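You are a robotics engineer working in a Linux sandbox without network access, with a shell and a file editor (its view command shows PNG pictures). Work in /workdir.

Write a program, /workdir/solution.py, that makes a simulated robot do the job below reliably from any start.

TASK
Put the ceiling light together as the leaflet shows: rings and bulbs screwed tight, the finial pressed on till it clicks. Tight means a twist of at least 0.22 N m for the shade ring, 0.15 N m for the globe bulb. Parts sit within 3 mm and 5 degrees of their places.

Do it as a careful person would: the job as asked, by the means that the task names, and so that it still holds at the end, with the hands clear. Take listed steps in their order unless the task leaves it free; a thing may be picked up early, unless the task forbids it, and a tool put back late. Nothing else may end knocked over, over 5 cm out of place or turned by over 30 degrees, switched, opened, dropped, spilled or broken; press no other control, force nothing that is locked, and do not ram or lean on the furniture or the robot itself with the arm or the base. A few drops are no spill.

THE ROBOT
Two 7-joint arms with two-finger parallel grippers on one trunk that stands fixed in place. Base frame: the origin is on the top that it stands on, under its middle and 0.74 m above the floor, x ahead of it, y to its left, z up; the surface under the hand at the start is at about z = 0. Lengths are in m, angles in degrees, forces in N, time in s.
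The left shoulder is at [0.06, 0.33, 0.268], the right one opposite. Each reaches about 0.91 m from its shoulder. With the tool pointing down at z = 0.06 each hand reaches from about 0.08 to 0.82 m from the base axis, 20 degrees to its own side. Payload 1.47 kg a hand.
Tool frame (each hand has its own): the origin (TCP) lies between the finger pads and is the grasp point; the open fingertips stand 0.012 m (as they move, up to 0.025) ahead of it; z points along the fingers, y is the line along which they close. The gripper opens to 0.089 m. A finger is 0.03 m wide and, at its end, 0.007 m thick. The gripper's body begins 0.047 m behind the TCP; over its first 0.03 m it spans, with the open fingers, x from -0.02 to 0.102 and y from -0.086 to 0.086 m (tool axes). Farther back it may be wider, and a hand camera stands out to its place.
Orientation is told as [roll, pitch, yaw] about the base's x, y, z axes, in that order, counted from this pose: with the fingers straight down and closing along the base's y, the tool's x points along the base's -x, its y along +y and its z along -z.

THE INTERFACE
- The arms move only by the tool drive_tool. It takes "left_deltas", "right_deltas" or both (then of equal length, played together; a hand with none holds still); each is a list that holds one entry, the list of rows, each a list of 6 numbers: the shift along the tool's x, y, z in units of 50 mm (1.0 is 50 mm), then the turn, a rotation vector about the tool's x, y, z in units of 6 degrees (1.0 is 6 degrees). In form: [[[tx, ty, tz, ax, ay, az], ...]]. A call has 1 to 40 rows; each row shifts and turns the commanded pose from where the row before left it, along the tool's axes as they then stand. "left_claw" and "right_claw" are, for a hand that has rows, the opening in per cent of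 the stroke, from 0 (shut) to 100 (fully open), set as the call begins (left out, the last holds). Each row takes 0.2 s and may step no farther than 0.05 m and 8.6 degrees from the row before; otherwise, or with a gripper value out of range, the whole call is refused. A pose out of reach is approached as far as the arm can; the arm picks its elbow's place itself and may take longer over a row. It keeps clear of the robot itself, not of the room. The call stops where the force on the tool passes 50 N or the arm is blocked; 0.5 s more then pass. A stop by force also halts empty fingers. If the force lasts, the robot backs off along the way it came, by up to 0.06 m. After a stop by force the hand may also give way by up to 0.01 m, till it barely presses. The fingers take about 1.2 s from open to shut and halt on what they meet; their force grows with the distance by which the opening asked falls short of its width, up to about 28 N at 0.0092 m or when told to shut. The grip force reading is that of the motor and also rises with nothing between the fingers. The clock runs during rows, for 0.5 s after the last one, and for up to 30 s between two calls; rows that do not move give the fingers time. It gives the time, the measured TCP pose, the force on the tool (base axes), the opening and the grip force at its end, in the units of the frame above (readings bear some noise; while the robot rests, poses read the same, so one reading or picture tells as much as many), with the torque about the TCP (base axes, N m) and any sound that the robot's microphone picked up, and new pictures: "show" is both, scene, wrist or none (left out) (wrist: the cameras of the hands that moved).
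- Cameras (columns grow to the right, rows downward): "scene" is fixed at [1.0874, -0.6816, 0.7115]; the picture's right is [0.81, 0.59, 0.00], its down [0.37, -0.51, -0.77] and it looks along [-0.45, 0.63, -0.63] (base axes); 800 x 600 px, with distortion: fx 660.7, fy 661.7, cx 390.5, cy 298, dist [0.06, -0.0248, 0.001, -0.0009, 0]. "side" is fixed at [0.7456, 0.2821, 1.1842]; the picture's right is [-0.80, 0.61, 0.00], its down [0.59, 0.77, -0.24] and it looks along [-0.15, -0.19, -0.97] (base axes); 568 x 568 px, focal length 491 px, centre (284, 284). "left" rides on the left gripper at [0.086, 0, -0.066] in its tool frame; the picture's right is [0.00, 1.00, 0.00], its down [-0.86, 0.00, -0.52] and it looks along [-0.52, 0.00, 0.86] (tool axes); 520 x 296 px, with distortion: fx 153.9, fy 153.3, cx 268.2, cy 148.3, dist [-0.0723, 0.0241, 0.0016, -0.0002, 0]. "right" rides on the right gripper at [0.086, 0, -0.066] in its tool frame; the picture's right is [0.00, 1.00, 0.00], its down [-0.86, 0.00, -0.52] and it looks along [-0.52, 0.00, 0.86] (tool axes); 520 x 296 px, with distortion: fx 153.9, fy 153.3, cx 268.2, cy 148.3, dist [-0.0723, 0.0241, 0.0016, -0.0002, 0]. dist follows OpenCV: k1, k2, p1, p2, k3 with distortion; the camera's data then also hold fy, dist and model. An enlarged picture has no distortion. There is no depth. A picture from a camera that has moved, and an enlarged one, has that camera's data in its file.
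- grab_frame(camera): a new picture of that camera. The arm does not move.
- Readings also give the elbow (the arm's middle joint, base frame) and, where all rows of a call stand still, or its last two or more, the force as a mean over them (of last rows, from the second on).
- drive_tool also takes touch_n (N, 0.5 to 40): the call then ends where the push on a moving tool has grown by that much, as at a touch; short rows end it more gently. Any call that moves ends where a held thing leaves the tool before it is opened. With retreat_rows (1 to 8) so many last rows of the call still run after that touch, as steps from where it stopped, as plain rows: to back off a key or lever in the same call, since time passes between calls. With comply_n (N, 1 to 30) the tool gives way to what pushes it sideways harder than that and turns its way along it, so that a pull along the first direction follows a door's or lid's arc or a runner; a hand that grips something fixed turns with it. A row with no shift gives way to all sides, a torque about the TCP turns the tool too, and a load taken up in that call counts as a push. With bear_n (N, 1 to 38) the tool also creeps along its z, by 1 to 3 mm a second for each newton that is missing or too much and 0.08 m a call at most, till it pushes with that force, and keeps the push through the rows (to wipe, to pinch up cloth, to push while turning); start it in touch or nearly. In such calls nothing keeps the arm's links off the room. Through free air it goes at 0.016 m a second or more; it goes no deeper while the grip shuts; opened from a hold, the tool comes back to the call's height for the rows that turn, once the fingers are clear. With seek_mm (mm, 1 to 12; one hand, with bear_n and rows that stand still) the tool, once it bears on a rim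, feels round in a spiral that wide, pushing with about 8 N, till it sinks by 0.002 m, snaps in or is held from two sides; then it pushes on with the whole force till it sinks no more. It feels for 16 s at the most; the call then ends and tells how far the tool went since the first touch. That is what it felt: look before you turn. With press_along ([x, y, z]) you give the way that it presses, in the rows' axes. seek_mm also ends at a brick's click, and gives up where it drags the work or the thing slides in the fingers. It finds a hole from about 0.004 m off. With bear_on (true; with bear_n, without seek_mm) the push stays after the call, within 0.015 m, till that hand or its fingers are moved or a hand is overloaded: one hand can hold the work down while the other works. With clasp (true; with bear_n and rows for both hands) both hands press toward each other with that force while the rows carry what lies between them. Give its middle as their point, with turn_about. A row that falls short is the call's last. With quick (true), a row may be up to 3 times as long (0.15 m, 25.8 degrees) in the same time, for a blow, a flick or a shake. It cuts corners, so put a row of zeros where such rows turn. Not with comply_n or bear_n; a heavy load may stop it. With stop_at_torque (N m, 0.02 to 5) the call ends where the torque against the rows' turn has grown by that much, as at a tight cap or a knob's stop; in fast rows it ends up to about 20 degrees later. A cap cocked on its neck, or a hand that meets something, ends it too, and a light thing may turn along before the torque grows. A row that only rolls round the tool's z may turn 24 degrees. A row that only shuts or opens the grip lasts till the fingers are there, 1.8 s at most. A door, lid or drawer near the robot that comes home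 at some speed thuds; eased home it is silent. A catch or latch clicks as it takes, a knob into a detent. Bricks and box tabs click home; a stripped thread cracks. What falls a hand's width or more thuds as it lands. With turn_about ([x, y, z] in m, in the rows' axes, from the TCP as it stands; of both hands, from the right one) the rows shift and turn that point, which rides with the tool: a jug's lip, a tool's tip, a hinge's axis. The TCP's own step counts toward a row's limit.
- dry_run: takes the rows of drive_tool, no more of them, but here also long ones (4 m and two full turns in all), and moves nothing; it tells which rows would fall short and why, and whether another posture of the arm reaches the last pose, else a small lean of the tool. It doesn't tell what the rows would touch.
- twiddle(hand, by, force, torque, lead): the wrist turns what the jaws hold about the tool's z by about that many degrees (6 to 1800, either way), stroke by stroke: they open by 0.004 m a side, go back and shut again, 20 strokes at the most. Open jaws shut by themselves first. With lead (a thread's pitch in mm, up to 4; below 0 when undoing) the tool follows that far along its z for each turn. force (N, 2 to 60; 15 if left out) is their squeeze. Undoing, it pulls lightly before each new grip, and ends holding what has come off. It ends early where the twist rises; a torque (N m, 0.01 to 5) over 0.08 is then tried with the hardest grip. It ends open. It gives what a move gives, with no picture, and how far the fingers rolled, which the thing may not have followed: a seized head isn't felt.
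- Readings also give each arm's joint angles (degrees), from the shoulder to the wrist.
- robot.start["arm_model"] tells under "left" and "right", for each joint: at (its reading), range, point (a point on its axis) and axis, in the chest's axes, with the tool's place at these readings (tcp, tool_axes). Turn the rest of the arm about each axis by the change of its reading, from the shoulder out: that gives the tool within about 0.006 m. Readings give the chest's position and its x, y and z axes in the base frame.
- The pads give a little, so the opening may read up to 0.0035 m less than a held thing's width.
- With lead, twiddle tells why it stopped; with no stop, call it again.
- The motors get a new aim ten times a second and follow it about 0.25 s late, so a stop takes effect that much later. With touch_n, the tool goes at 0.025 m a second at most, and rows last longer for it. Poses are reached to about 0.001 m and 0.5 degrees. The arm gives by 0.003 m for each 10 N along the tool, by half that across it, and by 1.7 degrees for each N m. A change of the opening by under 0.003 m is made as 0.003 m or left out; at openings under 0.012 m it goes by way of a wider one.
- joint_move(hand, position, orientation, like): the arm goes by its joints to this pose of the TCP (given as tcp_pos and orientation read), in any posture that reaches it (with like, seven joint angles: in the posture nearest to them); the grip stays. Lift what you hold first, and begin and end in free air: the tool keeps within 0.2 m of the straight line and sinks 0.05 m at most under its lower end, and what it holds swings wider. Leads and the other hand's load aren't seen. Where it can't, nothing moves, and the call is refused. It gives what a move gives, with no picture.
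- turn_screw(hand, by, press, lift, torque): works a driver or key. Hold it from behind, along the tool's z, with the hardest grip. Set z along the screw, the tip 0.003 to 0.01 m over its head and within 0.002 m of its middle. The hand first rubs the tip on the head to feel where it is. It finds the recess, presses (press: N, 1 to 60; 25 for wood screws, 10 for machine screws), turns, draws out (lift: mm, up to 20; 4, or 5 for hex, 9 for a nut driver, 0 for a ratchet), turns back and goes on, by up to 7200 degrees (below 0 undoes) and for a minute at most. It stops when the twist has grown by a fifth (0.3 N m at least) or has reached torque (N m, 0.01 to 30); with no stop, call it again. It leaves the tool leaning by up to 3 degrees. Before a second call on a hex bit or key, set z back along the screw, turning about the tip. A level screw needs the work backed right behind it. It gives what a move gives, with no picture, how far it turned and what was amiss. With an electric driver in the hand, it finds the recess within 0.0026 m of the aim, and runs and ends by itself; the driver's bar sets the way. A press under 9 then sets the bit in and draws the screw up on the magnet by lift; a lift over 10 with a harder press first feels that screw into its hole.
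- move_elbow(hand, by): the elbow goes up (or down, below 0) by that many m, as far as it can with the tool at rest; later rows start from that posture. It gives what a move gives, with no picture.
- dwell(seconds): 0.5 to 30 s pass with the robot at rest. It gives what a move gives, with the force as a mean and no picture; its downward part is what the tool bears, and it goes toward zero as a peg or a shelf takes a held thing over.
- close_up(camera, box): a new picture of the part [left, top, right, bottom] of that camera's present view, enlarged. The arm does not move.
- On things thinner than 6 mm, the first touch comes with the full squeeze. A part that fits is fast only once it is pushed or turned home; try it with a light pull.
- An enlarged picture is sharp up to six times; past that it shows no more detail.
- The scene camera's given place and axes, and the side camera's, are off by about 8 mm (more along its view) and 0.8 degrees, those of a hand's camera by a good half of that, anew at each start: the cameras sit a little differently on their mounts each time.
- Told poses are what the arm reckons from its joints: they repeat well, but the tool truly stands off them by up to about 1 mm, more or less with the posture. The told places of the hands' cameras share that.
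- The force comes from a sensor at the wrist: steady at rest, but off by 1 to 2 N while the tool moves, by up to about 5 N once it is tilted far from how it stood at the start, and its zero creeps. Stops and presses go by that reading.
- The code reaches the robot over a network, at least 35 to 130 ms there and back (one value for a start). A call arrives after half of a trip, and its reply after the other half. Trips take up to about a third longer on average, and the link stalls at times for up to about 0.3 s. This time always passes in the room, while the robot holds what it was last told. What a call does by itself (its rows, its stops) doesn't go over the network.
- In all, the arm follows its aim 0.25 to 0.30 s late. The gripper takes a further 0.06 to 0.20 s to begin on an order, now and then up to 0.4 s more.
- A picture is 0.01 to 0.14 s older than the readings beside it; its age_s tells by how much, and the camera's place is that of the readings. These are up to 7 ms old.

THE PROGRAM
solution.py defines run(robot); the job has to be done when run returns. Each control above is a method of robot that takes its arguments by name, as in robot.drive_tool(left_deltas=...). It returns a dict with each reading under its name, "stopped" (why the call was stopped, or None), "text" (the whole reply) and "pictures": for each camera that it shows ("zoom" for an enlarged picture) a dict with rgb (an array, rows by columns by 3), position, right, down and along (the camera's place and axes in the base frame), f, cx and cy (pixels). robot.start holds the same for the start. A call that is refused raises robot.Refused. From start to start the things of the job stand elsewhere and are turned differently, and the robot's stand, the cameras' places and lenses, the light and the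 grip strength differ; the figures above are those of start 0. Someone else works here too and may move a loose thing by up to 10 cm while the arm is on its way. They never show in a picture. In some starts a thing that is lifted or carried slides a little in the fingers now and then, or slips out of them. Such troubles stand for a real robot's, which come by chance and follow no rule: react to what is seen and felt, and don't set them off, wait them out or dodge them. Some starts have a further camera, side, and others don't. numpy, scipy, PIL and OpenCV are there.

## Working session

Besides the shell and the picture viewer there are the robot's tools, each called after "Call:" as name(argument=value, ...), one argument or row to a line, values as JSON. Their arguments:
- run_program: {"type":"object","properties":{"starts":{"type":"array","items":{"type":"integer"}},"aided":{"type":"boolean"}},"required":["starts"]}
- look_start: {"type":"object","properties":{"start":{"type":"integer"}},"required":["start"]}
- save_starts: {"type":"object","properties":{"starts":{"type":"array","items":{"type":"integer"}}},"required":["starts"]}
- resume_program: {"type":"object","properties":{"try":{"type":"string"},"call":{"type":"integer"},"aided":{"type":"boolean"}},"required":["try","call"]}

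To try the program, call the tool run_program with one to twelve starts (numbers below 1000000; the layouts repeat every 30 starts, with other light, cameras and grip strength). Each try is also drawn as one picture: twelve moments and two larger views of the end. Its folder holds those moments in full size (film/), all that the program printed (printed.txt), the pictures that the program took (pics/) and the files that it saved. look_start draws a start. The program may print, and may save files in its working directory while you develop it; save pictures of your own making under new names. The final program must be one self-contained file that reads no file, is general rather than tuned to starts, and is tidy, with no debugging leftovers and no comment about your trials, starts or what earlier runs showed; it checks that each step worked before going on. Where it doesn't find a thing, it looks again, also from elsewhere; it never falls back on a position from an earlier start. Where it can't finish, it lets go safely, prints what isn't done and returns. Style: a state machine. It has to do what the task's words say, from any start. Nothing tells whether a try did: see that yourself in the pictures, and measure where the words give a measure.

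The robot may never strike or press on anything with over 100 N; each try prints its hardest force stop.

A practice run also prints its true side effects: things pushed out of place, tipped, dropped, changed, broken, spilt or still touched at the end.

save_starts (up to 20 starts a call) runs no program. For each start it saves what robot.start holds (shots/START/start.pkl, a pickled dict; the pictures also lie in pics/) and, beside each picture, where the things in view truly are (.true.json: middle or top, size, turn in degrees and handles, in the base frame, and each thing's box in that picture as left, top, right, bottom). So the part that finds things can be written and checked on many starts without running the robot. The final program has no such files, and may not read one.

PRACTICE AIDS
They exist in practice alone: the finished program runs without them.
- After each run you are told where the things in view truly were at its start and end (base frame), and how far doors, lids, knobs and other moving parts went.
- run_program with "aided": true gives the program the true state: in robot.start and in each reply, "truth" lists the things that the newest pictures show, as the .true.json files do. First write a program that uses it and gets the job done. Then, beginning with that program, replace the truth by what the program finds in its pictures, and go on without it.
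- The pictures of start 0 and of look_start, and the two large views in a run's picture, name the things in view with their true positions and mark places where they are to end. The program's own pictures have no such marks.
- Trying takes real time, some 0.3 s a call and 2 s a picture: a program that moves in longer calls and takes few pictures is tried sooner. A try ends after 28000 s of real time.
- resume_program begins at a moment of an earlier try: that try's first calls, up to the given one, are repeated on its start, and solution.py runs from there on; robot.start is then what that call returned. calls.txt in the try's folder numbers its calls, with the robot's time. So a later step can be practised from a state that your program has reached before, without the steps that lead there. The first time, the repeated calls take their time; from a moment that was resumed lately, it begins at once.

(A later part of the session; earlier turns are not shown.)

Call:
run_program(
  starts=[0,1,4,5,6,7,8,9,14,17],
  aided=true,
)

```text
start 0: the program ran to its end; ended at 857 s after 569 calls; force stops 0; side effects: none; picture: runs/020_start0/film.png
truly, at the start (base frame, m): socket sleeve middle [0.677, -0.224, 0.029], turned -97.0 degrees; enamel shade middle [0.67, -0.354, 0.028], turned -174.0 degrees; socket sleeve middle [0.579, -0.155, 0.029], turned 167.0 degrees; enamel shade middle [0.412, -0.362, 0.028], turned 81.0 degrees; socket sleeve middle [0.498, -0.208, 0.029], turned 48.0 degrees; enamel shade middle [0.436, 0.458, 0.028], turned -39.0 degrees; stem tube middle [0.425, -0.185, 0.053], turned 90.0 degrees; shade ring middle [0.574, 0.323, 0.02], turned 4.0 degrees; shade ring middle [0.569, 0.421, 0.02], turned 92.0 degrees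; shade ring middle [0.68, 0.325, 0.02], turned 90.0 degrees; globe bulb middle [0.431, 0.211, 0.031], turned -75.0 degrees; globe bulb middle [0.565, 0.235, 0.05], turned 90.0 degrees; globe bulb middle [0.498, 0.268, 0.031], turned 66.0 degrees; finial middle [0.67, 0.461, 0.023], turned -35.0 degrees; light leaflet middle [0.213, 0.012, 0.133], turned 101.0 degrees; lamp canopy middle [0.55, 0.03, 0.068], turned 90.0 degrees
truly, at the end (base frame, m): socket sleeve middle [0.457, 0.031, 0.049], turned -37.0 degrees; enamel shade middle [0.458, 0.031, 0.081], turned -55.0 degrees; socket sleeve middle [0.598, 0.112, 0.049], turned -118.0 degrees; enamel shade middle [0.598, -0.052, 0.081], turned 20.0 degrees; socket sleeve middle [0.597, -0.051, 0.049], turned 93.0 degrees; enamel shade middle [0.599, 0.111, 0.081], turned -40.0 degrees; stem tube middle [0.551, 0.03, 0.073], turned 54.0 degrees; shade ring middle [0.599, 0.111, 0.077], turned 53.0 degrees; shade ring middle [0.457, 0.031, 0.077], turned -123.0 degrees; shade ring middle [0.597, -0.051, 0.077], turned -170.0 degrees; globe bulb middle [0.457, 0.031, 0.109], turned 149.0 degrees; globe bulb middle [0.599, 0.111, 0.109], turned -65.0 degrees; globe bulb middle [0.597, -0.051, 0.109], turned -157.0 degrees; finial middle [0.551, 0.03, 0.131], turned 50.0 degrees; drop cloth middle [0.222, 0.59, 0.025], its own corners [[0.142, 0.687, 0.007], [0.19, 0.593, 0.001], [0.141, 0.512, 0.04], [0.304, 0.586, 0.003]], 16% lying open

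start 1: the program ran to its end; ended at 880 s after 586 calls; force stops 0; side effects: none; picture: runs/020_start1/film.png
truly, at the start (base frame, m): socket sleeve middle [0.692, -0.229, 0.029], turned -52.0 degrees; enamel shade middle [0.666, -0.468, 0.026], turned 72.0 degrees; socket sleeve middle [0.588, -0.235, 0.029], turned 90.0 degrees; enamel shade middle [0.423, -0.39, 0.028], turned -171.0 degrees; socket sleeve middle [0.505, -0.26, 0.029], turned 94.0 degrees; enamel shade middle [0.467, 0.335, 0.028], turned 90.0 degrees; stem tube middle [0.425, -0.235, 0.053], turned 90.0 degrees; shade ring middle [0.577, 0.263, 0.02], turned 175.0 degrees; shade ring middle [0.652, 0.433, 0.016], turned 29.0 degrees; shade ring middle [0.68, 0.275, 0.02], turned 90.0 degrees; globe bulb middle [0.665, 0.185, 0.05], turned 90.0 degrees; globe bulb middle [0.565, 0.185, 0.05], turned 90.0 degrees; globe bulb middle [0.465, 0.185, 0.05], turned 90.0 degrees; finial middle [0.68, 0.362, 0.029], turned 90.0 degrees; light leaflet middle [0.226, -0.033, 0.133], turned 90.0 degrees; lamp canopy middle [0.55, -0.02, 0.068], turned 90.0 degrees
truly, at the end (base frame, m): socket sleeve middle [0.456, -0.019, 0.049], turned 8.0 degrees; enamel shade middle [0.456, -0.017, 0.081], turned 131.0 degrees; socket sleeve middle [0.595, -0.101, 0.049], turned 89.0 degrees; enamel shade middle [0.595, -0.102, 0.081], turned 142.0 degrees; socket sleeve middle [0.598, 0.062, 0.049], turned 63.0 degrees; enamel shade middle [0.597, 0.062, 0.081], turned 86.0 degrees; stem tube middle [0.549, -0.019, 0.073], turned 74.0 degrees; shade ring middle [0.455, -0.018, 0.077], turned -10.0 degrees; shade ring middle [0.597, 0.061, 0.077], turned 55.0 degrees; shade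 ring middle [0.595, -0.101, 0.077], turned -114.0 degrees; globe bulb middle [0.455, -0.018, 0.109], turned 175.0 degrees; globe bulb middle [0.597, 0.061, 0.109], turned 159.0 degrees; globe bulb middle [0.595, -0.101, 0.109], turned 159.0 degrees; finial middle [0.549, -0.019, 0.131], turned 60.0 degrees; drop cloth middle [0.222, 0.54, 0.025], its own corners [[0.142, 0.637, 0.007], [0.19, 0.543, 0.001], [0.141, 0.462, 0.04], [0.304, 0.536, 0.003]], 16% lying open

start 4: the program ran to its end; ended at 941 s after 632 calls; force stops 0; side effects: none; picture: runs/020_start4/film.png
truly, at the start (base frame, m): socket sleeve middle [0.71, -0.211, 0.029], turned -145.0 degrees; enamel shade middle [0.668, -0.385, 0.028], turned -110.0 degrees; socket sleeve middle [0.619, -0.164, 0.029], turned -166.0 degrees; enamel shade middle [0.429, -0.417, 0.026], turned 177.0 degrees; socket sleeve middle [0.502, -0.167, 0.029], turned -169.0 degrees; enamel shade middle [0.456, 0.45, 0.028], turned 1.0 degrees; stem tube middle [0.425, -0.185, 0.053], turned 90.0 degrees; shade ring middle [0.595, 0.325, 0.02], turned 90.0 degrees; shade ring middle [0.635, 0.497, 0.008], turned 138.0 degrees; shade ring middle [0.681, 0.312, 0.02], turned 153.0 degrees; globe bulb middle [0.665, 0.235, 0.05], turned 90.0 degrees; globe bulb middle [0.565, 0.235, 0.05], turned 90.0 degrees; globe bulb middle [0.486, 0.265, 0.031], turned -80.0 degrees; finial middle [0.688, 0.375, 0.023], turned -60.0 degrees; drop cloth middle [0.222, 0.59, 0.025], its own corners [[0.142, 0.687, 0.007], [0.19, 0.593, 0.001], [0.141, 0.512, 0.04], [0.304, 0.586, 0.003]], 16% lying open; light leaflet middle [0.217, 0.012, 0.133], turned 96.0 degrees
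truly, at the end (base frame, m): socket sleeve middle [0.598, 0.11, 0.049], turned -132.0 degrees; enamel shade middle [0.455, 0.033, 0.081], turned 8.0 degrees; socket sleeve middle [0.593, -0.052, 0.049], turned -152.0 degrees; enamel shade middle [0.594, -0.052, 0.081], turned 118.0 degrees; socket sleeve middle [0.455, 0.033, 0.049], turned -164.0 degrees; enamel shade middle [0.598, 0.11, 0.081], turned -1.0 degrees; stem tube middle [0.549, 0.031, 0.073], turned 78.0 degrees; shade ring middle [0.594, -0.052, 0.077], turned -170.0 degrees; shade ring middle [0.455, 0.032, 0.077], turned -26.0 degrees; shade ring middle [0.598, 0.11, 0.077], turned -126.0 degrees; globe bulb middle [0.455, 0.032, 0.109], turned 176.0 degrees; globe bulb middle [0.598, 0.11, 0.109], turned -66.0 degrees; globe bulb middle [0.594, -0.052, 0.109], turned 143.0 degrees; finial middle [0.549, 0.03, 0.131], turned -54.0 degrees; drop cloth middle [0.222, 0.59, 0.025], its own corners [[0.142, 0.687, 0.007], [0.19, 0.593, 0.001], [0.141, 0.512, 0.04], [0.304, 0.586, 0.003]], 16% lying open

start 5: the program ran to its end; ended at 927 s after 587 calls; force stops 0; side effects: none; picture: runs/020_start5/film.png
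truly, at the start (base frame, m): socket sleeve middle [0.667, -0.221, 0.029], turned 87.0 degrees; enamel shade middle [0.645, -0.393, 0.028], turned 69.0 degrees; socket sleeve middle [0.588, -0.185, 0.029], turned 90.0 degrees; enamel shade middle [0.395, -0.384, 0.028], turned -124.0 degrees; socket sleeve middle [0.501, -0.16, 0.029], turned -154.0 degrees; enamel shade middle [0.414, 0.375, 0.028], turned 5.0 degrees; stem tube middle [0.425, -0.185, 0.053], turned 90.0 degrees; shade ring middle [0.595, 0.325, 0.02], turned 90.0 degrees; shade ring middle [0.623, 0.468, 0.02], turned -82.0 degrees; shade ring middle [0.68, 0.325, 0.02], turned 90.0 degrees; globe bulb middle [0.635, 0.274, 0.031], turned 103.0 degrees; globe bulb middle [0.565, 0.235, 0.05], turned 90.0 degrees; globe bulb middle [0.391, 0.266, 0.028], turned 123.0 degrees; finial middle [0.707, 0.132, 0.023], turned 31.0 degrees; light leaflet middle [0.225, -0.042, 0.133], turned 80.0 degrees; lamp canopy middle [0.55, 0.03, 0.068], turned 90.0 degrees
truly, at the end (base frame, m): socket sleeve middle [0.457, 0.033, 0.049], turned 129.0 degrees; enamel shade middle [0.457, 0.034, 0.081], turned -173.0 degrees; socket sleeve middle [0.602, 0.11, 0.049], turned 148.0 degrees; enamel shade middle [0.595, -0.052, 0.081], turned 176.0 degrees; socket sleeve middle [0.596, -0.053, 0.049], turned -167.0 degrees; enamel shade middle [0.601, 0.109, 0.081], turned 0.0 degrees; stem tube middle [0.551, 0.03, 0.073], turned 98.0 degrees; shade ring middle [0.457, 0.033, 0.077], turned -116.0 degrees; shade ring middle [0.595, -0.053, 0.077], turned 45.0 degrees; shade ring middle [0.601, 0.109, 0.077], turned 171.0 degrees; globe bulb middle [0.457, 0.033, 0.109], turned 106.0 degrees; globe bulb middle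 [0.601, 0.109, 0.109], turned -66.0 degrees; globe bulb middle [0.595, -0.053, 0.109], turned 101.0 degrees; finial middle [0.551, 0.03, 0.131], turned 80.0 degrees; drop cloth middle [0.222, 0.59, 0.025], its own corners [[0.142, 0.687, 0.007], [0.19, 0.593, 0.001], [0.141, 0.512, 0.04], [0.304, 0.586, 0.003]], 16% lying open

start 6: the program ran to its end; ended at 878 s after 622 calls; force stops 0; side effects: none; picture: runs/020_start6/film.png
truly, at the start (base frame, m): socket sleeve middle [0.724, -0.083, 0.029], turned -160.0 degrees; enamel shade middle [0.674, -0.398, 0.028], turned -53.0 degrees; socket sleeve middle [0.599, -0.243, 0.029], turned 176.0 degrees; enamel shade middle [0.41, -0.331, 0.028], turned 159.0 degrees; socket sleeve middle [0.682, -0.238, 0.029], turned -129.0 degrees; enamel shade middle [0.418, 0.376, 0.028], turned -143.0 degrees; stem tube middle [0.425, -0.185, 0.053], turned 90.0 degrees; shade ring middle [0.595, 0.325, 0.02], turned 90.0 degrees; shade ring middle [0.589, 0.468, 0.02], turned 156.0 degrees; shade ring middle [0.68, 0.325, 0.02], turned 90.0 degrees; globe bulb middle [0.665, 0.235, 0.05], turned 90.0 degrees; globe bulb middle [0.565, 0.235, 0.05], turned 90.0 degrees; globe bulb middle [0.423, 0.236, 0.031], turned -1.0 degrees; finial middle [0.719, 0.399, 0.023], turned -51.0 degrees; light leaflet middle [0.204, 0.045, 0.133], turned 99.0 degrees; lamp canopy middle [0.55, 0.03, 0.068], turned 90.0 degrees
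truly, at the end (base frame, m): socket sleeve middle [0.457, 0.032, 0.049], turned -56.0 degrees; enamel shade middle [0.458, 0.032, 0.081], turned 66.0 degrees; socket sleeve middle [0.599, 0.112, 0.049], turned -94.0 degrees; enamel shade middle [0.597, -0.051, 0.081], turned 96.0 degrees; socket sleeve middle [0.598, -0.051, 0.049], turned -130.0 degrees; enamel shade middle [0.599, 0.112, 0.081], turned -145.0 degrees; stem tube middle [0.551, 0.031, 0.073], turned 61.0 degrees; shade ring middle [0.457, 0.032, 0.077], turned -114.0 degrees; shade ring middle [0.599, 0.112, 0.077], turned 175.0 degrees; shade ring middle [0.597, -0.051, 0.077], turned 174.0 degrees; globe bulb middle [0.457, 0.032, 0.109], turned 69.0 degrees; globe bulb middle [0.599, 0.112, 0.109], turned 84.0 degrees; globe bulb middle [0.597, -0.051, 0.109], turned 35.0 degrees; finial middle [0.551, 0.031, 0.131], turned -80.0 degrees; drop cloth middle [0.222, 0.59, 0.025], its own corners [[0.142, 0.687, 0.007], [0.19, 0.593, 0.001], [0.141, 0.512, 0.04], [0.304, 0.586, 0.003]], 16% lying open

start 7: the program ran to its end; ended at 963 s after 655 calls; force stops 0; side effects: none; picture: runs/020_start7/film.png
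truly, at the start (base frame, m): socket sleeve middle [0.682, -0.159, 0.029], turned 123.0 degrees; enamel shade middle [0.578, -0.408, 0.028], turned -105.0 degrees; socket sleeve middle [0.589, -0.169, 0.029], turned 128.0 degrees; enamel shade middle [0.386, -0.313, 0.028], turned 75.0 degrees; socket sleeve middle [0.506, -0.185, 0.029], turned 90.0 degrees; enamel shade middle [0.428, 0.38, 0.028], turned -152.0 degrees; stem tube middle [0.425, -0.185, 0.053], turned 90.0 degrees; shade ring middle [0.582, 0.329, 0.02], turned 106.0 degrees; shade ring middle [0.653, 0.445, 0.02], turned 97.0 degrees; shade ring middle [0.683, 0.314, 0.02], turned 3.0 degrees; globe bulb middle [0.665, 0.235, 0.05], turned 90.0 degrees; globe bulb middle [0.587, 0.266, 0.031], turned 113.0 degrees; globe bulb middle [0.426, 0.238, 0.031], turned -2.0 degrees; finial middle [0.713, 0.423, 0.023], turned -81.0 degrees; lamp canopy middle [0.55, 0.03, 0.068], turned 90.0 degrees; lamp work board middle [0.555, 0.03, 0.015], turned 90.0 degrees
truly, at the end (base frame, m): socket sleeve middle [0.595, -0.052, 0.049], turned 122.0 degrees; enamel shade middle [0.457, 0.032, 0.081], turned -108.0 degrees; socket sleeve middle [0.456, 0.031, 0.049], turned 157.0 degrees; enamel shade middle [0.595, -0.052, 0.081], turned 14.0 degrees; socket sleeve middle [0.599, 0.11, 0.049], turned 28.0 degrees; enamel shade middle [0.598, 0.111, 0.081], turned -155.0 degrees; stem tube middle [0.549, 0.03, 0.073], turned 90.0 degrees; shade ring middle [0.599, 0.11, 0.077], turned 160.0 degrees; shade ring middle [0.595, -0.052, 0.077], turned -166.0 degrees; shade ring middle [0.456, 0.032, 0.077], turned 175.0 degrees; globe bulb middle [0.456, 0.032, 0.109], turned 71.0 degrees; globe bulb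 middle [0.599, 0.11, 0.109], turned 113.0 degrees; globe bulb middle [0.595, -0.052, 0.109], turned 40.0 degrees; finial middle [0.55, 0.03, 0.131], turned 81.0 degrees; drop cloth middle [0.222, 0.59, 0.025], its own corners [[0.142, 0.687, 0.007], [0.19, 0.593, 0.001], [0.141, 0.512, 0.04], [0.304, 0.586, 0.003]], 16% lying open

start 8: the program ran to its end; ended at 1152 s after 747 calls; force stops 0; side effects: none; picture: runs/020_start8/film.png
truly, at the start (base frame, m): socket sleeve middle [0.723, -0.199, 0.029], turned 112.0 degrees; enamel shade middle [0.656, -0.37, 0.028], turned 145.0 degrees; socket sleeve middle [0.602, -0.211, 0.029], turned 179.0 degrees; enamel shade middle [0.378, -0.355, 0.026], turned 47.0 degrees; socket sleeve middle [0.519, -0.185, 0.029], turned -69.0 degrees; enamel shade middle [0.487, 0.439, 0.028], turned 95.0 degrees; stem tube middle [0.425, -0.185, 0.053], turned 90.0 degrees; shade ring middle [0.595, 0.325, 0.02], turned 90.0 degrees; shade ring middle [0.35, 0.308, 0.008], turned -161.0 degrees; shade ring middle [0.68, 0.325, 0.02], turned 90.0 degrees; globe bulb middle [0.496, 0.318, 0.031], turned -155.0 degrees; globe bulb middle [0.525, 0.221, 0.031], turned -107.0 degrees; globe bulb middle [0.407, 0.226, 0.031], turned -33.0 degrees; finial middle [0.705, 0.264, 0.023], turned 175.0 degrees; light leaflet middle [0.232, 0.02, 0.133], turned 91.0 degrees; lamp canopy middle [0.55, 0.03, 0.068], turned 90.0 degrees
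truly, at the end (base frame, m): socket sleeve middle [0.596, -0.053, 0.049], turned 142.0 degrees; enamel shade middle [0.456, 0.029, 0.081], turned -58.0 degrees; socket sleeve middle [0.455, 0.029, 0.049], turned -120.0 degrees; enamel shade middle [0.596, -0.052, 0.081], turned 39.0 degrees; socket sleeve middle [0.597, 0.11, 0.049], turned -129.0 degrees; enamel shade middle [0.598, 0.109, 0.081], turned 94.0 degrees; stem tube middle [0.55, 0.029, 0.073], turned 100.0 degrees; shade ring middle [0.597, 0.11, 0.077], turned 166.0 degrees; shade ring middle [0.456, 0.029, 0.077], turned -61.0 degrees; shade ring middle [0.597, -0.053, 0.077], turned -112.0 degrees; globe bulb middle [0.456, 0.029, 0.109], turned -96.0 degrees; globe bulb middle [0.597, 0.11, 0.109], turned 93.0 degrees; globe bulb middle [0.597, -0.053, 0.109], turned 106.0 degrees; finial middle [0.55, 0.029, 0.131], turned 70.0 degrees; drop cloth middle [0.222, 0.59, 0.025], its own corners [[0.142, 0.687, 0.007], [0.189, 0.593, 0.001], [0.14, 0.512, 0.04], [0.304, 0.586, 0.003]], 16% lying open

start 9: the program ran to its end; ended at 1023 s after 694 calls; force stops 0; side effects: none; picture: runs/020_start9/film.png
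truly, at the start (base frame, m): socket sleeve middle [0.671, -0.195, 0.029], turned -111.0 degrees; enamel shade middle [0.629, -0.414, 0.028], turned 1.0 degrees; socket sleeve middle [0.592, -0.268, 0.029], turned -82.0 degrees; enamel shade middle [0.454, -0.474, 0.025], turned -87.0 degrees; socket sleeve middle [0.506, -0.235, 0.029], turned 90.0 degrees; enamel shade middle [0.428, 0.383, 0.028], turned -159.0 degrees; stem tube middle [0.425, -0.235, 0.053], turned 90.0 degrees; shade ring middle [0.595, 0.275, 0.02], turned 90.0 degrees; shade ring middle [0.594, 0.447, 0.014], turned -30.0 degrees; shade ring middle [0.68, 0.275, 0.02], turned 90.0 degrees; globe bulb middle [0.629, 0.215, 0.031], turned 117.0 degrees; globe bulb middle [0.364, 0.234, 0.019], turned 159.0 degrees; globe bulb middle [0.489, 0.218, 0.031], turned -125.0 degrees; finial middle [0.683, 0.334, 0.023], turned 42.0 degrees; light leaflet middle [0.197, 0.017, 0.133], turned 88.0 degrees; lamp canopy middle [0.55, -0.02, 0.068], turned 90.0 degrees
truly, at the end (base frame, m): socket sleeve middle [0.455, -0.019, 0.049], turned -52.0 degrees; enamel shade middle [0.457, -0.02, 0.081], turned 44.0 degrees; socket sleeve middle [0.598, 0.06, 0.049], turned -14.0 degrees; enamel shade middle [0.597, -0.103, 0.081], turned -14.0 degrees; socket sleeve middle [0.596, -0.103, 0.049], turned 74.0 degrees; enamel shade middle [0.597, 0.06, 0.081], turned -165.0 degrees; stem tube middle [0.55, -0.021, 0.073], turned 139.0 degrees; shade ring middle [0.596, -0.103, 0.077], turned -8.0 degrees; shade ring middle [0.598, 0.06, 0.077], turned 22.0 degrees; shade ring middle [0.456, -0.02, 0.077], turned -88.0 degrees; globe bulb middle [0.456, -0.02, 0.109], turned 92.0 degrees; globe bulb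 middle [0.598, 0.06, 0.109], turned 116.0 degrees; globe bulb middle [0.596, -0.103, 0.109], turned 109.0 degrees; finial middle [0.55, -0.021, 0.131], turned 81.0 degrees; drop cloth middle [0.222, 0.54, 0.025], its own corners [[0.142, 0.637, 0.007], [0.19, 0.543, 0.001], [0.141, 0.462, 0.04], [0.304, 0.536, 0.003]], 16% lying open

start 14: the program ran to its end; ended at 268 s after 173 calls; force stops 0; side effects: none; picture: runs/020_start14/film.png
truly, at the start (base frame, m): socket sleeve middle [0.718, -0.213, 0.029], turned -70.0 degrees; enamel shade middle [0.671, -0.402, 0.028], turned -180.0 degrees; socket sleeve middle [0.627, -0.207, 0.029], turned 44.0 degrees; enamel shade middle [0.399, -0.348, 0.028], turned 73.0 degrees; socket sleeve middle [0.506, -0.185, 0.029], turned 90.0 degrees; enamel shade middle [0.478, 0.415, 0.028], turned 178.0 degrees; stem tube middle [0.425, -0.185, 0.053], turned 90.0 degrees; shade ring middle [0.4, 0.267, 0.02], turned -16.0 degrees; shade ring middle [0.648, 0.504, 0.008], turned -175.0 degrees; shade ring middle [0.674, 0.334, 0.02], turned -136.0 degrees; globe bulb middle [0.619, 0.212, 0.031], turned -172.0 degrees; globe bulb middle [0.565, 0.235, 0.05], turned 90.0 degrees; globe bulb middle [0.509, 0.302, 0.031], turned 47.0 degrees; finial middle [0.68, 0.412, 0.029], turned 90.0 degrees; light leaflet middle [0.231, -0.022, 0.133], turned 85.0 degrees; lamp canopy middle [0.55, 0.03, 0.068], turned 90.0 degrees
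truly, at the end (base frame, m): socket sleeve middle [0.456, 0.03, 0.049], turned -55.0 degrees; enamel shade middle [0.671, -0.402, 0.028], turned -180.0 degrees; socket sleeve middle [0.597, -0.051, 0.049], turned 60.0 degrees; enamel shade middle [0.399, -0.348, 0.028], turned 73.0 degrees; socket sleeve middle [0.597, 0.111, 0.049], turned 84.0 degrees; enamel shade middle [0.478, 0.415, 0.028], turned 178.0 degrees; stem tube middle [0.425, -0.185, 0.053], turned 90.0 degrees; shade ring middle [0.4, 0.267, 0.02], turned -16.0 degrees; shade ring middle [0.648, 0.504, 0.008], turned -175.0 degrees; shade ring middle [0.674, 0.334, 0.02], turned -136.0 degrees; globe bulb middle [0.619, 0.212, 0.031], turned -172.0 degrees; globe bulb middle [0.565, 0.235, 0.05], turned 90.0 degrees; globe bulb middle [0.509, 0.302, 0.031], turned 47.0 degrees; finial middle [0.68, 0.412, 0.029], turned 90.0 degrees; drop cloth middle [0.222, 0.59, 0.025], its own corners [[0.142, 0.687, 0.007], [0.19, 0.593, 0.001], [0.141, 0.512, 0.04], [0.304, 0.586, 0.003]], 16% lying open

start 17: the program ran to its end; ended at 1006 s after 688 calls; force stops 0; side effects: none; picture: runs/020_start17/film.png
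truly, at the start (base frame, m): socket sleeve middle [0.709, -0.155, 0.029], turned -175.0 degrees; enamel shade middle [0.582, -0.374, 0.028], turned -171.0 degrees; socket sleeve middle [0.588, -0.185, 0.029], turned 90.0 degrees; enamel shade middle [0.387, -0.309, 0.028], turned -36.0 degrees; socket sleeve middle [0.501, -0.164, 0.029], turned 65.0 degrees; enamel shade middle [0.467, 0.385, 0.028], turned 90.0 degrees; stem tube middle [0.425, -0.185, 0.053], turned 90.0 degrees; shade ring middle [0.595, 0.325, 0.02], turned 90.0 degrees; shade ring middle [0.595, 0.412, 0.02], turned 90.0 degrees; shade ring middle [0.68, 0.325, 0.02], turned 90.0 degrees; globe bulb middle [0.434, 0.259, 0.031], turned -163.0 degrees; globe bulb middle [0.528, 0.257, 0.031], turned -170.0 degrees; globe bulb middle [0.355, 0.28, 0.019], turned 177.0 degrees; finial middle [0.676, 0.467, 0.023], turned 34.0 degrees; light leaflet middle [0.242, 0.111, 0.133], turned 90.0 degrees; lamp canopy middle [0.55, 0.03, 0.068], turned 90.0 degrees
truly, at the end (base frame, m): socket sleeve middle [0.456, 0.031, 0.049], turned -176.0 degrees; enamel shade middle [0.456, 0.033, 0.081], turned -52.0 degrees; socket sleeve middle [0.597, -0.051, 0.049], turned 89.0 degrees; enamel shade middle [0.597, -0.052, 0.081], turned -96.0 degrees; socket sleeve middle [0.599, 0.111, 0.049], turned -156.0 degrees; enamel shade middle [0.598, 0.112, 0.081], turned 89.0 degrees; stem tube middle [0.551, 0.03, 0.073], turned 59.0 degrees; shade ring middle [0.598, 0.111, 0.077], turned 166.0 degrees; shade ring middle [0.596, -0.051, 0.077], turned -142.0 degrees; shade ring middle [0.456, 0.032, 0.077], turned -115.0 degrees; globe bulb middle [0.456, 0.032, 0.109], turned -60.0 degrees; globe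 bulb middle [0.598, 0.111, 0.109], turned 12.0 degrees; globe bulb middle [0.596, -0.051, 0.109], turned -168.0 degrees; finial middle [0.55, 0.03, 0.131], turned 86.0 degrees; drop cloth middle [0.222, 0.59, 0.025], its own corners [[0.142, 0.687, 0.007], [0.19, 0.593, 0.001], [0.141, 0.512, 0.04], [0.304, 0.586, 0.003]], 16% lying open
```

```bash
cd /workdir; cp -r src src_020; python3 dev/show.py 020
```

```text
===== 020_start0 twists 0.39 0.39 0.31 0.24 0.2 0.26
#32 sleeve r 499,-209,29 t0 l0 f1.3/.83 f1.3/.88 L2.8/.63 L0.9/.64 seek![0.0, 0.0007, -0.0351]',  ins-1.5 l7 chk0.1,0.0 t0.8/.67 n1
#224 shade r 671,-355,27 t0 l15 f0.5/.74 f0.8/.65 L0.1/.68 L0.6/.48! ins0.8 l14 chk0.8,0.3 t1.5/.58 n8
#248 ring l 575,323,20 t0 l0 f0.9/.65 f1.2/.52 L0.4/.75 L0.9/.43! ins0.4 l0 TT2:0.39 chk0.8,-0.8 t0.4/.59 n9
#502 bulb l 499,268,31 t79 l30 f2.3/.88 f2.2/.86 L1.9/.83 L1.4/.49! ins1.3 l60 chk1.2,7.2 t0.0/.62 n13
#527 bulb r 597,-52,116 t0 l0 f1.1/.79 f1.3/.77 L1.3/.83 TT9:0.26 chk1.2,0.4 t0.0/.84 n14 !The light is put together. !cpu 111.245791031 sim 857.0
===== 020_start1 twists 0.31 0.3 0.49 0.23 0.22 0.23
#131 finial l 680,363,28 t0 l0 f0.9/.44! f0.5/.59 L1.2/.84 L0.8/.85 ins1.8 l0 chk0.4,0.2 t1.7/.71 n4 press snap chk0.4,-1.1 t1.9/.65 n5
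#345 ring l 680,276,20 t0 l0 f0.8/.68 f1.1/.66 L1.3/.86 L1.3/.65 ins-4.9 l1 chk1.3,5.3 t11.9/.39 n10!
#375 ring r 594,-101,83 t12 l12 fNone/.30! !#375 approach the shade ring doesn't lie as it did found!e ring 596,-98,81 e2.9
#385 ring r 596,-98,81 t8 l8 f2.9/.27! f1.1/.30! L0.9/.37! TT1:0.49 chk0.2,-0.7 t0.2/.64 n11
#540 bulb l 565,186,50 t1 l0 f1.3/.91 f1.8/.82 L1.9/.87 L1.0/.87 ins0.4 l7 TT10:0.23 chk0.6,-0.1 t0.0/.85 n14 !The light is put together. !cpu 100.982997079 sim 879.9
===== 020_start4 twists 0.35 0.57 0.31 0.23 0.22 0.23
#32 sleeve r 501,-168,29 t0 l0 f1.3/.81 f1.4/.73 !#42stopped in row 7 (right hand): the held thing left the tool; the commanded pose is now the measured one'] !#40 grasp stopped in row 7 (right hand): the held thing left the tool; the commanded pose is now the measu found!sleeve 496,-175,29 e1.4
#99 sleeve r 710,-212,29 t0 l0 f1.4/.84 f1.6/.79 L2.9/.57 L1.0/.85 ins1.0 l1 !#120 check a pose is out of reach found!sleeve 598,110,50 e0.9
#129 sleeve l 598,110,50 t3 l0 f4.1/.35! f2.0/.52 L3.6/.32! L1.7/.75 ins-0.9 l8 chk0.4,-0.3 t0.8/.64 n3
#154 tube r 424,-186,53 t0 l0 f1.5/.95 f1.7/.94 L1.7/.91 L2.6/.94 seek![-0.0015, 0.0015, -0.0003 ins-1.4 l0 chk0.8,-0.7 t0.3/.85 n4
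#180 finial l 688,374,24 t93 l10 f1.4/.78 fNone/.00! !#180 approach the finial doesn't lie as it did found!finial 629,425,24 e1.7
#194 finial l 629,425,24 t74 l30 f1.1/.79 f1.0/.80 !#203the left upper arm leant on something, up to 7 N'] !#204the left upper arm leant on something, up to 5 N'] L3.9/.82 !#205 joint_move it found no way there; nothing moved L5.4/.68 !#208 joint_move it found no way there; nothing moved !#210 recover a pose is out of reach L5.4/.69 !#212 joint_move it found no way there; nothing moved L5.3/.70 !#215 joint_move it found no way there; nothing moved !#217 recover a pose is out of reach L5.3/.71 !#219 joint_move it found no way there; nothing moved L5.3/.71 !#222 joint_move it found no way there;
#334 ring l 595,324,21 t1 l0 fNone/.28! !#334 approach the shade ring doesn't lie as it did found!e ring 595,323,21 e1.7
#344 ring l 681,310,21 t1 l0 f1.9/.47! f2.0/.45! L1.4/.72 L1.6/.78 ins-0.0 l0 TT3:0.35 chk1.0,-1.1 t0.4/.68 n9
#387 ring l 636,495,6 t3 l0 f1.0/.39! f0.2/.43! L0.1/.89 L1.3/.78 ins0.1 l0 TT2:0.57 chk1.2,-1.1 t0.2/.69 n10
#431 ring l 595,323,21 t1 l0 f1.6/.44! f1.9/.49! L1.3/.84 L1.5/.81 ins0.9 l0 TT4:0.31 chk0.6,-0.8 t0.4/.63 n11
#566 bulb l 486,264,31 t78 l50 f2.0/.85 f2.2/.89 L2.1/.44! L1.3/.82 ins2.0 l33 chk0.6,8.0 t0.0/.90 n13
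#591 bulb r 592,-53,117 t0 l0 f0.2/.76 f0.7/.76 L0.3/.81 TT8:0.23 chk0.8,-0.2 t0.0/.71 n14 !The light is put together. !cpu 125.134005944 sim 941.3
===== 020_start5 twists 0.5 0.4 0.55 0.26 0.26 0.28
#128 finial l 709,132,24 t98 l50 f1.7/.78 f1.7/.80 L1.6/.86 L2.1/.64 seek![-0.0011, -0.0019, -0.000 ins1.2 l47 chk1.0,1.6 t0.2/.74 n4 press snap chk0.5,-1.9 t3.2/.69 n5
#426 bulb l 391,264,29 t68 l30 f3.7/.88 f3.3/.84 L2.7/.43! L1.9/.82 ins1.8 l38 chk0.4,8.1 t0.0/.80 n12
#492 bulb l 635,273,32 t80 l60 f2.0/.90 f2.3/.91 L2.2/.64 !#504 joint_move it found no way there; nothing moved L2.8/.64 !#507 joint_move it found no way there; nothing moved L2.6/.66 !#510 joint_move it found no way there; nothing moved found!e bulb 635,273,31 e1.7
#543 bulb l 457,36,116 t0 l0 f1.7/.66 f1.6/.72 reg!0.51 L1.7/.72 TT11:0.28 reg!0.51 chk0.6,1.4 t0.0/.77 n14 !The light is put together. !cpu 106.85879565 sim 926.9
===== 020_start6 twists 0.57 0.43 0.41 0.22 0.24 0.26
 survey !#1the left upper arm leant on something, up to 7 N'] !found stem tube at [ 421.7 -188.    46.8] err [-3.3 -3.  -6.2] tilt 0.8/0 sup 0.56 leaflet 1 missing [0, 0, 0, 0, 0, 0]
#56 sleeve r 726,-84,23 t6 l6 f0.5/.87 f0.9/.83 L0.6/.91 L1.0/.47! ins1.0 l0 chk0.4,0.2 t0.6/.65 n2
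#131 finial l 720,399,24 t100 l0 f1.3/.79 f1.7/.89 !#143 set_aside there is no room to lay the finial down L0.3/.79 L2.0/.79 ins1.2 l95 chk0.7,-0.7 t27.5/.38 n4!
#283 ring l 590,468,20 t0 l0 f1.3/.51 f1.3/.49! L1.1/.73 L1.0/.64 ins-0.2 l0 TT1:0.57 chk0.3,-0.1 t1.8/.52 n9
#327 ring l 596,325,20 t1 l0 f1.2/.47! f0.7/.51 L0.4/.90 L1.3/.64 ins-0.7 l1 TT2:0.43 chk0.6,-0.5 t0.3/.61 n10
#442 bulb l 599,112,116 t0 l0 f1.4/.70 f1.3/.67 L0.6/.77 TT6:0.22 reg!0.49 chk0.3,0.4 t0.0/.72 n12
#573 bulb r 598,-50,116 t0 l0 f1.6/.69 f1.5/.67 L2.7/.70 TT10:0.26 reg!0.48 chk0.7,0.5 t0.0/.76 n14 !The light is put together. !cpu 103.206792972 sim 877.8
===== 020_start7 twists 0.4 0.41 0.47 0.23 0.24 0.23
 survey !found stem tube at [ 421.9 -189.2   47.8] err [-3.1 -4.2 -5.2] tilt 0.2/0 sup 0.63 leaflet 1 missing [0, 0, 0, 0, 0, 0]
#84 sleeve r 505,-188,23 t1 l0 f0.8/.30! f3.8/.28! L0.6/.84 !#95 carry there is no room to fit the socket sleeve as it is held L0.6/.84 !#97 carry there is no room to fit the socket sleeve as it is held L0.6/.83 !#99 carry there is no room to fit the socket sleeve as it is held found!sleeve 506,-185,29 e1.1
#156 finial l 713,424,24 t99 l10 f0.9/.28! f0.7/.36! L0.3/.77 L0.8/.59 ins-0.4 l84 chk1.7,-5.0 t9.7/.32 n4! press snap chk3.4,1.1 t10.8/.46 n4 press chk1.2,-2.1 t4.5/.64 n5
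#301 ring l 582,329,20 t1 l0 f1.1/.53 f2.6/.55 L0.7/.80 L0.5/.76 seek![-0.0015, 0.0012, -0.0115 ins0.4 l1 TT13:0.4 chk0.4,-0.2 t1.6/.55 n9
#357 ring l 684,314,20 t0 l0 f1.0/.58 f0.9/.57 L0.7/.85 L1.7/.54 seek![-0.0012, 0.0009, -0.0113 ins-0.6 l0 TT8:0.41 chk0.7,-0.5 t0.2/.65 n10
#582 bulb l 425,237,31 t78 l34 f2.1/.90 f2.3/.90 L2.8/.40! L0.4/.86 ins2.4 l46 chk0.4,7.8 t0.0/.59 n13
#607 bulb r 595,-52,117 t0 l0 f0.5/.75 f0.3/.75 L1.6/.58 TT11:0.23 reg!0.44 chk0.6,1.6 t0.0/.61 n14 !The light is put together. !cpu 115.364508075 sim 962.5
===== 020_start8 twists 0.3 0.55 0.33 0.22 0.2 0.26
 survey !found enamel shade at [ 372.4 -362.2   18.2] err [-5.6 -7.2 -7.8] tilt 14.9/16 sup 0.03 leaflet 1 missing [0, 0, 0, 0, 0, 0]
#32 sleeve r 724,-199,29 t0 l0 f0.6/.86 f1.2/.88 L0.8/.91 L0.9/.59 ins1.3 l1 chk0.9,-1.3 t3.4/.44 n1!
#128 finial l 707,265,24 t102 l40 f2.9/.68 f3.4/.63 L3.0/.87 L0.8/.34! seek![-0.0026, -0.0028, -0.000 ins2.6 l58 chk0.4,1.9 t2.5/.64 n4 press snap chk0.3,-2.2 t1.5/.49 n5
#202 shade r 372,-362,18 t15 l1 f1.4/.19! !#202 approach the enamel shade doesn't lie as it did
#209 shade r 377,-354,26 t16 l4 f1.6/.57 f1.7/.55 L1.9/.64 thud! !#220 carry stopped (right hand): the held thing left the tool; the commanded pose is now the measured one found! shade 657,-230,27 e0.3
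#226 shade r 656,-371,27 t1 l15 f1.6/.67 f1.7/.57 !#236stopped in row 9 (right hand): the held thing left the tool; the commanded pose is now the measured one'] !#234 grasp stopped in row 9 (right hand): the held thing left the tool; the commanded pose is now the measu found! shade 666,-418,26 e0.9
#266 shade r 666,-418,26 t15 l4 f1.1/.62 f1.9/.47! L1.9/.46! L0.5/.62 ins0.2 l15 chk0.3,1.2 t0.3/.70 n8
#290 ring l 595,324,20 t0 l0 f1.4/.56 f2.4/.48! L0.9/.67 L1.0/.56 ins0.1 l0 TT7:0.3 chk0.2,-0.5 t1.3/.50 n9
#518 bulb l 496,318,31 t78 l40 f2.0/.87 f1.9/.95 L1.1/.57 L1.7/.39! seek![-0.0017, 0.0006, -0.0155 ins-6.2 l42 chk0.6,0.3 t0.0/.85 n12
#545 bulb l 596,108,109 t0 l0 f1.7/.88 f1.6/.83 L0.5/.58 L1.3/.49! ins0.7 l2 TT8:0.2 reg!0.51 chk2.5,2.9 t0.0/.83 n13
#589 bulb l 525,220,31 t78 l50 f2.6/.84 f2.1/.84 !#599stopped in row 6 (left hand): the held thing left the tool; the commanded pose is now the measured one'] !#597 grasp stopped in row 6 (left hand): the held thing left the tool; the commanded pose is now the measur found!e bulb 522,212,31 e1.2
#605 bulb l 522,212,31 t78 l30 f1.3/.87 !#617 carry the globe bulb doesn't show in the fingers found!e bulb 524,212,31 e1.2
#627 bulb l 524,212,31 t78 l30 !#627 approach there is no clear way for the arm
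#628 bulb l 524,212,31 t78 l60 f2.9/.84 f2.6/.89 L2.8/.78 !#640 joint_move it found no way there; nothing moved L2.6/.80 !#643 joint_move it found no way there; nothing moved found!e bulb 526,213,31 e2.1
#652 bulb l 526,213,31 t78 l14 f0.4/.87 f0.4/.86 L1.0/.87 !#663 joint_move it found no way there; nothing moved L1.2/.69 !#667 joint_move it found no way there; nothing moved L1.2/.63 !#670 joint_move it found no way there; nothing moved found!e bulb 530,216,31 e0.2
#704 bulb l 597,112,116 t0 l0 f0.9/.66 f0.6/.67 L0.9/.68 TT10:0.26 chk0.6,1.2 t0.0/.77 n14 !The light is put together. !cpu 153.766703797 sim 1152.1
===== 020_start9 twists 0.36 0.58 0.48 0.26 0.27 0.27
 survey !found shade ring at [678.2 272.1  20.6] err [-1.8 -2.9  0.6] tilt 1.4/0 sup 0.66 !found stem tube at [ 421.2 -240.8   47.1] err [-3.8 -5.8 -5.9] tilt 0.1/0 sup 0.55 leaflet 1 missing [0, 0, 0, 0, 0, 0]
#32 sleeve r 593,-269,29 t1 l0 f1.6/.82 fNone/.00! !#32 approach the socket sleeve doesn't lie as it did found!sleeve 677,-304,29 e1.3
#69 sleeve r 672,-196,29 t0 l0 f1.2/.82 f1.7/.79 L0.7/.87 L0.9/.47! seek![0.0001, -0.0034, -0.0017 ins-1.3 l1 chk2.0,-0.3 t4.1/.50 n2
#119 tube r 421,-241,47 t0 l0 f1.3/.87 !#119 approach the stem tube doesn't lie as it did
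#150 finial l 682,332,24 t96 l10 f3.1/.79 f2.9/.54 L2.7/.80 L1.7/.79 ins0.6 l83 chk0.5,-2.6 t0.4/.38 n4! press snap chk0.7,-2.0 t3.2/.66 n5
#277 ring l 593,446,15 t13 l13 f2.0/.55 f2.0/.43! L0.7/.71 L1.0/.67 ins0.6 l1 TT1:0.36 chk0.1,-0.5 t0.7/.56 n9
#321 ring l 594,274,20 t1 l0 f2.7/.50 f4.2/.55 !#321 approach the shade ring doesn't lie as it did
#375 ring l 591,273,15 t9 l9 f6.5/.48! f3.5/.49! !#375 approach the shade ring doesn't lie as it did
#385 ring l 593,272,15 t9 l9 f2.5/.43! f1.9/.57 L1.9/.72 L2.3/.80 ins0.3 l18 chk0.9,6.2 t15.2/.38 n10!
#413 ring r 594,-102,84 t15 l15 f1.0/.30! fNone/.35! !#413 approach the shade ring doesn't lie as it did found!e ring 597,-100,83 e0.9
#427 ring r 597,-100,83 t4 l0 f2.0/.49! f2.2/.30! !#435 grasp the shade ring doesn't show in the fingers found!e ring 598,-100,83 e1.5
#446 ring r 598,-100,83 t5 l5 f1.9/.43! f1.9/.45! L2.3/.35! TT2:0.48 chk1.2,-1.3 t2.9/.38 n11!
#556 bulb l 488,218,31 t78 l50 f2.7/.83 f1.6/.85 L3.0/.33! L3.0/.73 ins0.4 l29 chk0.6,7.8 t0.0/.81 n12
#655 bulb l 455,-18,116 t0 l0 f0.7/.65 f0.7/.64 reg!0.50 L0.7/.73 TT8:0.27 chk0.4,0.3 t0.0/.82 n14 !The light is put together. !cpu 129.173511125 sim 1023.3
===== 020_start14 twists
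#104 sleeve r 506,-185,30 t1 l0 f0.4/.79 fNone/.06! !#104 approach the socket sleeve doesn't lie as it did found!sleeve 464,-254,30 e0.8
#141 sleeve l 596,107,49 t10 l10 f8.7/.40! f1.7/.42! !#141 approach the socket sleeve doesn't lie as it did
#152 sleeve l 596,110,43 t11 l11 f4.6/.44! f13.7/.51 !#152 approach the socket sleeve doesn't lie as it did !#162 choose no socket sleeve lies so that it can be taken !Not fitted: 1 x socket sleeve, 1 x stem tube, 1 x finial, 3 x enamel shade, 3 x shade ring, 3 x globe bulb. Last trouble: no socket sleeve lies so that it can b !cpu 69.222115813 sim 267.8
===== 020_start17 twists 0.33 0.61 0.4 0.27 0.22 0.21
 survey !found finial at [679.  464.1  22.9] err [ 3.  -2.9 -0.1] tilt 65.0/93 sup 0.65 leaflet 1 missing [0, 0, 0, 0, 0, 0]
#128 finial l 679,464,23 t65 l40 f2.0/.86 !#128 approach the finial doesn't lie as it did
#135 finial l 676,465,24 t97 l50 f1.7/.91 f1.1/.74 !#144the left upper arm leant on something, up to 28 N'] L0.7/.92 !#148the left upper arm leant on something, up to 51 N', 'stopped (left hand): the arm was blocked (upper arm on so !#147 carry stopped (left hand): the arm was blocked (upper arm on something outside); the commanded pose is L0.3/.82 !#151the left upper arm leant on something, up to 46 N'] L2.1/.69 seek![-0.0001, 0.001, -0.0071] ins1.1 l48 chk0.2,-0.8 t3.0/.80 n4 press snap chk0.1,-2.0 t2.7/.71 n5
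#304 ring l 681,324,20 t0 l0 f0.4/.63 f0.5/.65 L0.6/.89 L0.5/.54 seek![-0.0012, 0.0011, -0.0118 ins0.8 l1 TT3:0.61 chk1.2,-1.3 t0.3/.66 n10
#394 bulb l 435,260,31 t78 l50 found!e bulb 365,280,19 e0.8 f1.9/.79 f1.8/.85 L1.8/.31! L0.5/.92 ins-5.9 l32 chk1.3,0.2 t0.0/.81 n11
#418 bulb l 597,113,109 t0 l0 f0.4/.82 f0.4/.81 L0.8/.75 L0.7/.88 ins0.9 l1 TT14:0.27 reg!0.53 chk0.9,-1.3 t0.0/.59 n12
#541 bulb l 365,280,19 t78 l50 f3.0/.73 f2.8/.67 !#550 grasp the fingers met something on their way down
#553 bulb l 365,278,21 t77 l40 f1.3/.78 f1.7/.81 !#561 grasp the fingers met something on their way down
#564 bulb l 364,278,19 t78 l20 f1.3/.78 f1.1/.78 !#572 grasp the fingers met something on their way down
#575 bulb l 363,278,19 t79 l30 f2.0/.69 f2.0/.68 !#583 grasp the fingers met something on their way down
#586 bulb l 362,278,19 t78 l23 f1.7/.69 f1.5/.74 !#594 grasp the fingers met something on their way down
#597 bulb l 361,278,19 t79 l16 f1.1/.83 f1.2/.83 !#605 grasp the fingers met something on their way down
#608 bulb l 362,278,19 t79 l40 f2.2/.85 f2.4/.86 !#616 grasp the fingers met something on their way down
#644 bulb r 598,-50,117 t0 l0 f0.6/.74 f0.5/.72 L0.5/.72 TT11:0.21 chk1.3,0.5 t0.0/.70 n14 !The light is put together. !cpu 123.301391641 sim 1006.4
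```

```bash
cd /workdir && python3 - <<'E'
import pickle,glob
for d in sorted(glob.glob('runs/0[12]*_start*/log.pkl')):
    try: log=pickle.load(open(d,'rb'))
    except Exception as e: continue
    for i,e in enumerate(log):
        if not isinstance(e,tuple) or len(e)!=3: break
        n,k,r=e
        if isinstance(r,dict) and 'leant' in r.get('text',''):
            p=[x[2] for x in log[:i] if isinstance(x[2],dict) and 'left_tcp_pos' in x[2]][-1]
            print(d[5:-8],i,n,[l for l in r['text'].split('\n') if 'leant' in l or 'blocked' in l])
            print('    from',p['left_joint angles'],p['left_elbow'],p['left_tcp_pos']);print('    to  ',r['left_joint angles'],r['left_elbow'],r['left_tcp_pos'])
E
python3 - <<'E'
import pickle
s=pickle.load(open('/workdir/shots/0/start.pkl','rb'))
print(s['arm_model']['left'])
E
```

```text
020_start17 144 drive_tool ['the left upper arm leant on something, up to 28 N']
    from [-30.0, 51.9, 0.7, 71.4, 47.9, 79.6, 55.1] [0.2882, 0.4612, 0.407] [0.6732, 0.4803, 0.0923]
    to   [-29.9, 56.5, 1.1, 71.2, 48.7, 75.9, 52.1] [0.297, 0.465, 0.3861] [0.6734, 0.4801, 0.0438]
020_start17 145 drive_tool ['the left upper arm leant on something, up to 28 N']
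    from [-29.9, 56.5, 1.1, 71.2, 48.7, 75.9, 52.1] [0.297, 0.465, 0.3861] [0.6734, 0.4801, 0.0438]
    to   [-29.9, 56.6, 1.0, 71.0, 48.7, 76.0, 52.2] [0.2981, 0.466, 0.3858] [0.6734, 0.4802, 0.0435]
020_start17 146 drive_tool ['the left upper arm leant on something, up to 28 N']
    from [-29.9, 56.6, 1.0, 71.0, 48.7, 76.0, 52.2] [0.2981, 0.466, 0.3858] [0.6734, 0.4802, 0.0435]
    to   [-30.8, 43.4, 0.9, 68.3, 46.9, 87.6, 63.7] [0.2661, 0.452, 0.4448] [0.6727, 0.48, 0.2057]
020_start17 148 joint_move ['the left upper arm leant on something, up to 51 N', 'stopped (left hand): the arm was blocked (upper arm on something outside); the commanded pose is now the measured one']
    from [-30.8, 43.4, 0.9, 68.3, 46.9, 87.6, 63.7] [0.2661, 0.452, 0.4448] [0.6727, 0.48, 0.2057]
    to   [-13.5, 55.1, -2.2, 37.6, 27.4, 107.1, 53.5] [0.322, 0.3951, 0.3929] [0.6754, 0.3708, 0.2213]
020_start17 151 joint_move ['the left upper arm leant on something, up to 46 N']
    from [-13.5, 54.9, -2.2, 38.0, 27.4, 106.8, 53.4] [0.322, 0.3951, 0.3941] [0.6754, 0.3708, 0.2212]
    to   [10.9, 21.9, 2.2, 103.0, 53.1, 68.4, -117.9] [0.2149, 0.2981, 0.5201] [0.5562, 0.0498, 0.1983]
020_start4 203 drive_tool ['the left upper arm leant on something, up to 7 N']
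    from [-3.8, 61.5, -0.1, 52.7, -12.1, 93.3, -22.9] [0.3418, 0.3492, 0.3621] [0.6375, 0.4223, 0.0431]
    to   [-3.8, 61.5, -0.1, 52.7, -12.1, 93.3, -22.9] [0.3418, 0.3492, 0.3621] [0.6374, 0.4223, 0.0431]
020_start4 204 drive_tool ['the left upper arm leant on something, up to 5 N']
    from [-3.8, 61.5, -0.1, 52.7, -12.1, 93.3, -22.9] [0.3418, 0.3492, 0.3621] [0.6374, 0.4223, 0.0431]
    to   [-1.6, 64.3, -7.4, 22.1, -8.0, 120.2, -30.0] [0.3461, 0.345, 0.3479] [0.6357, 0.4216, 0.2008]
020_start6 1 joint_move ['the left upper arm leant on something, up to 7 N']
    from [4.0, -19.6, -38.0, 109.1, -12.0, 86.6, 148.3] [0.0029, 0.3661, 0.558] [0.3546, 0.6015, 0.3664]
    to   [-15.0, -2.8, -3.6, 108.3, -0.3, 74.4, 71.2] [0.0958, 0.3428, 0.563] [0.5005, 0.4797, 0.2996]
{'at': [61.34, -25.18, -23.53, 124.55, -9.97, 78.96, -138.24], 'range': [[-175.0, 175.0], [-116.0, 118.0], [-175.0, 175.0], [-3.0, 181.0], [-175.0, 175.0], [-95.0, 178.0], [-175.0, 175.0]], 'point': [[0.06, 0.33, 0.0], [0.06, 0.33, 0.0], [0.0002, 0.4394, 0.2652], [0.0395, 0.4112, 0.2857], [0.3101, 0.1875, 0.2949], [0.3101, 0.1875, 0.2949], [0.3667, 0.1369, 0.1978]], 'axis': [[0.0, 0.0, -1.0], [0.8775, 0.4796, 0.0], [0.204, -0.3733, -0.905], [0.6313, 0.7567, -0.1698], [-0.732, 0.6538, 0.1919], [0.6662, 0.7458, 0.0001], [0.0002, -0.0003, 1.0]], 'slides': [False, False, False, False, False, False, False], 'tcp': [0.3667, 0.137, 0.048], 'tool_axes': [[-1.0, 0.0002, 0.0002], [0.0002, 1.0, 0.0003], [-0.0002, 0.0003, -1.0]]}
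```

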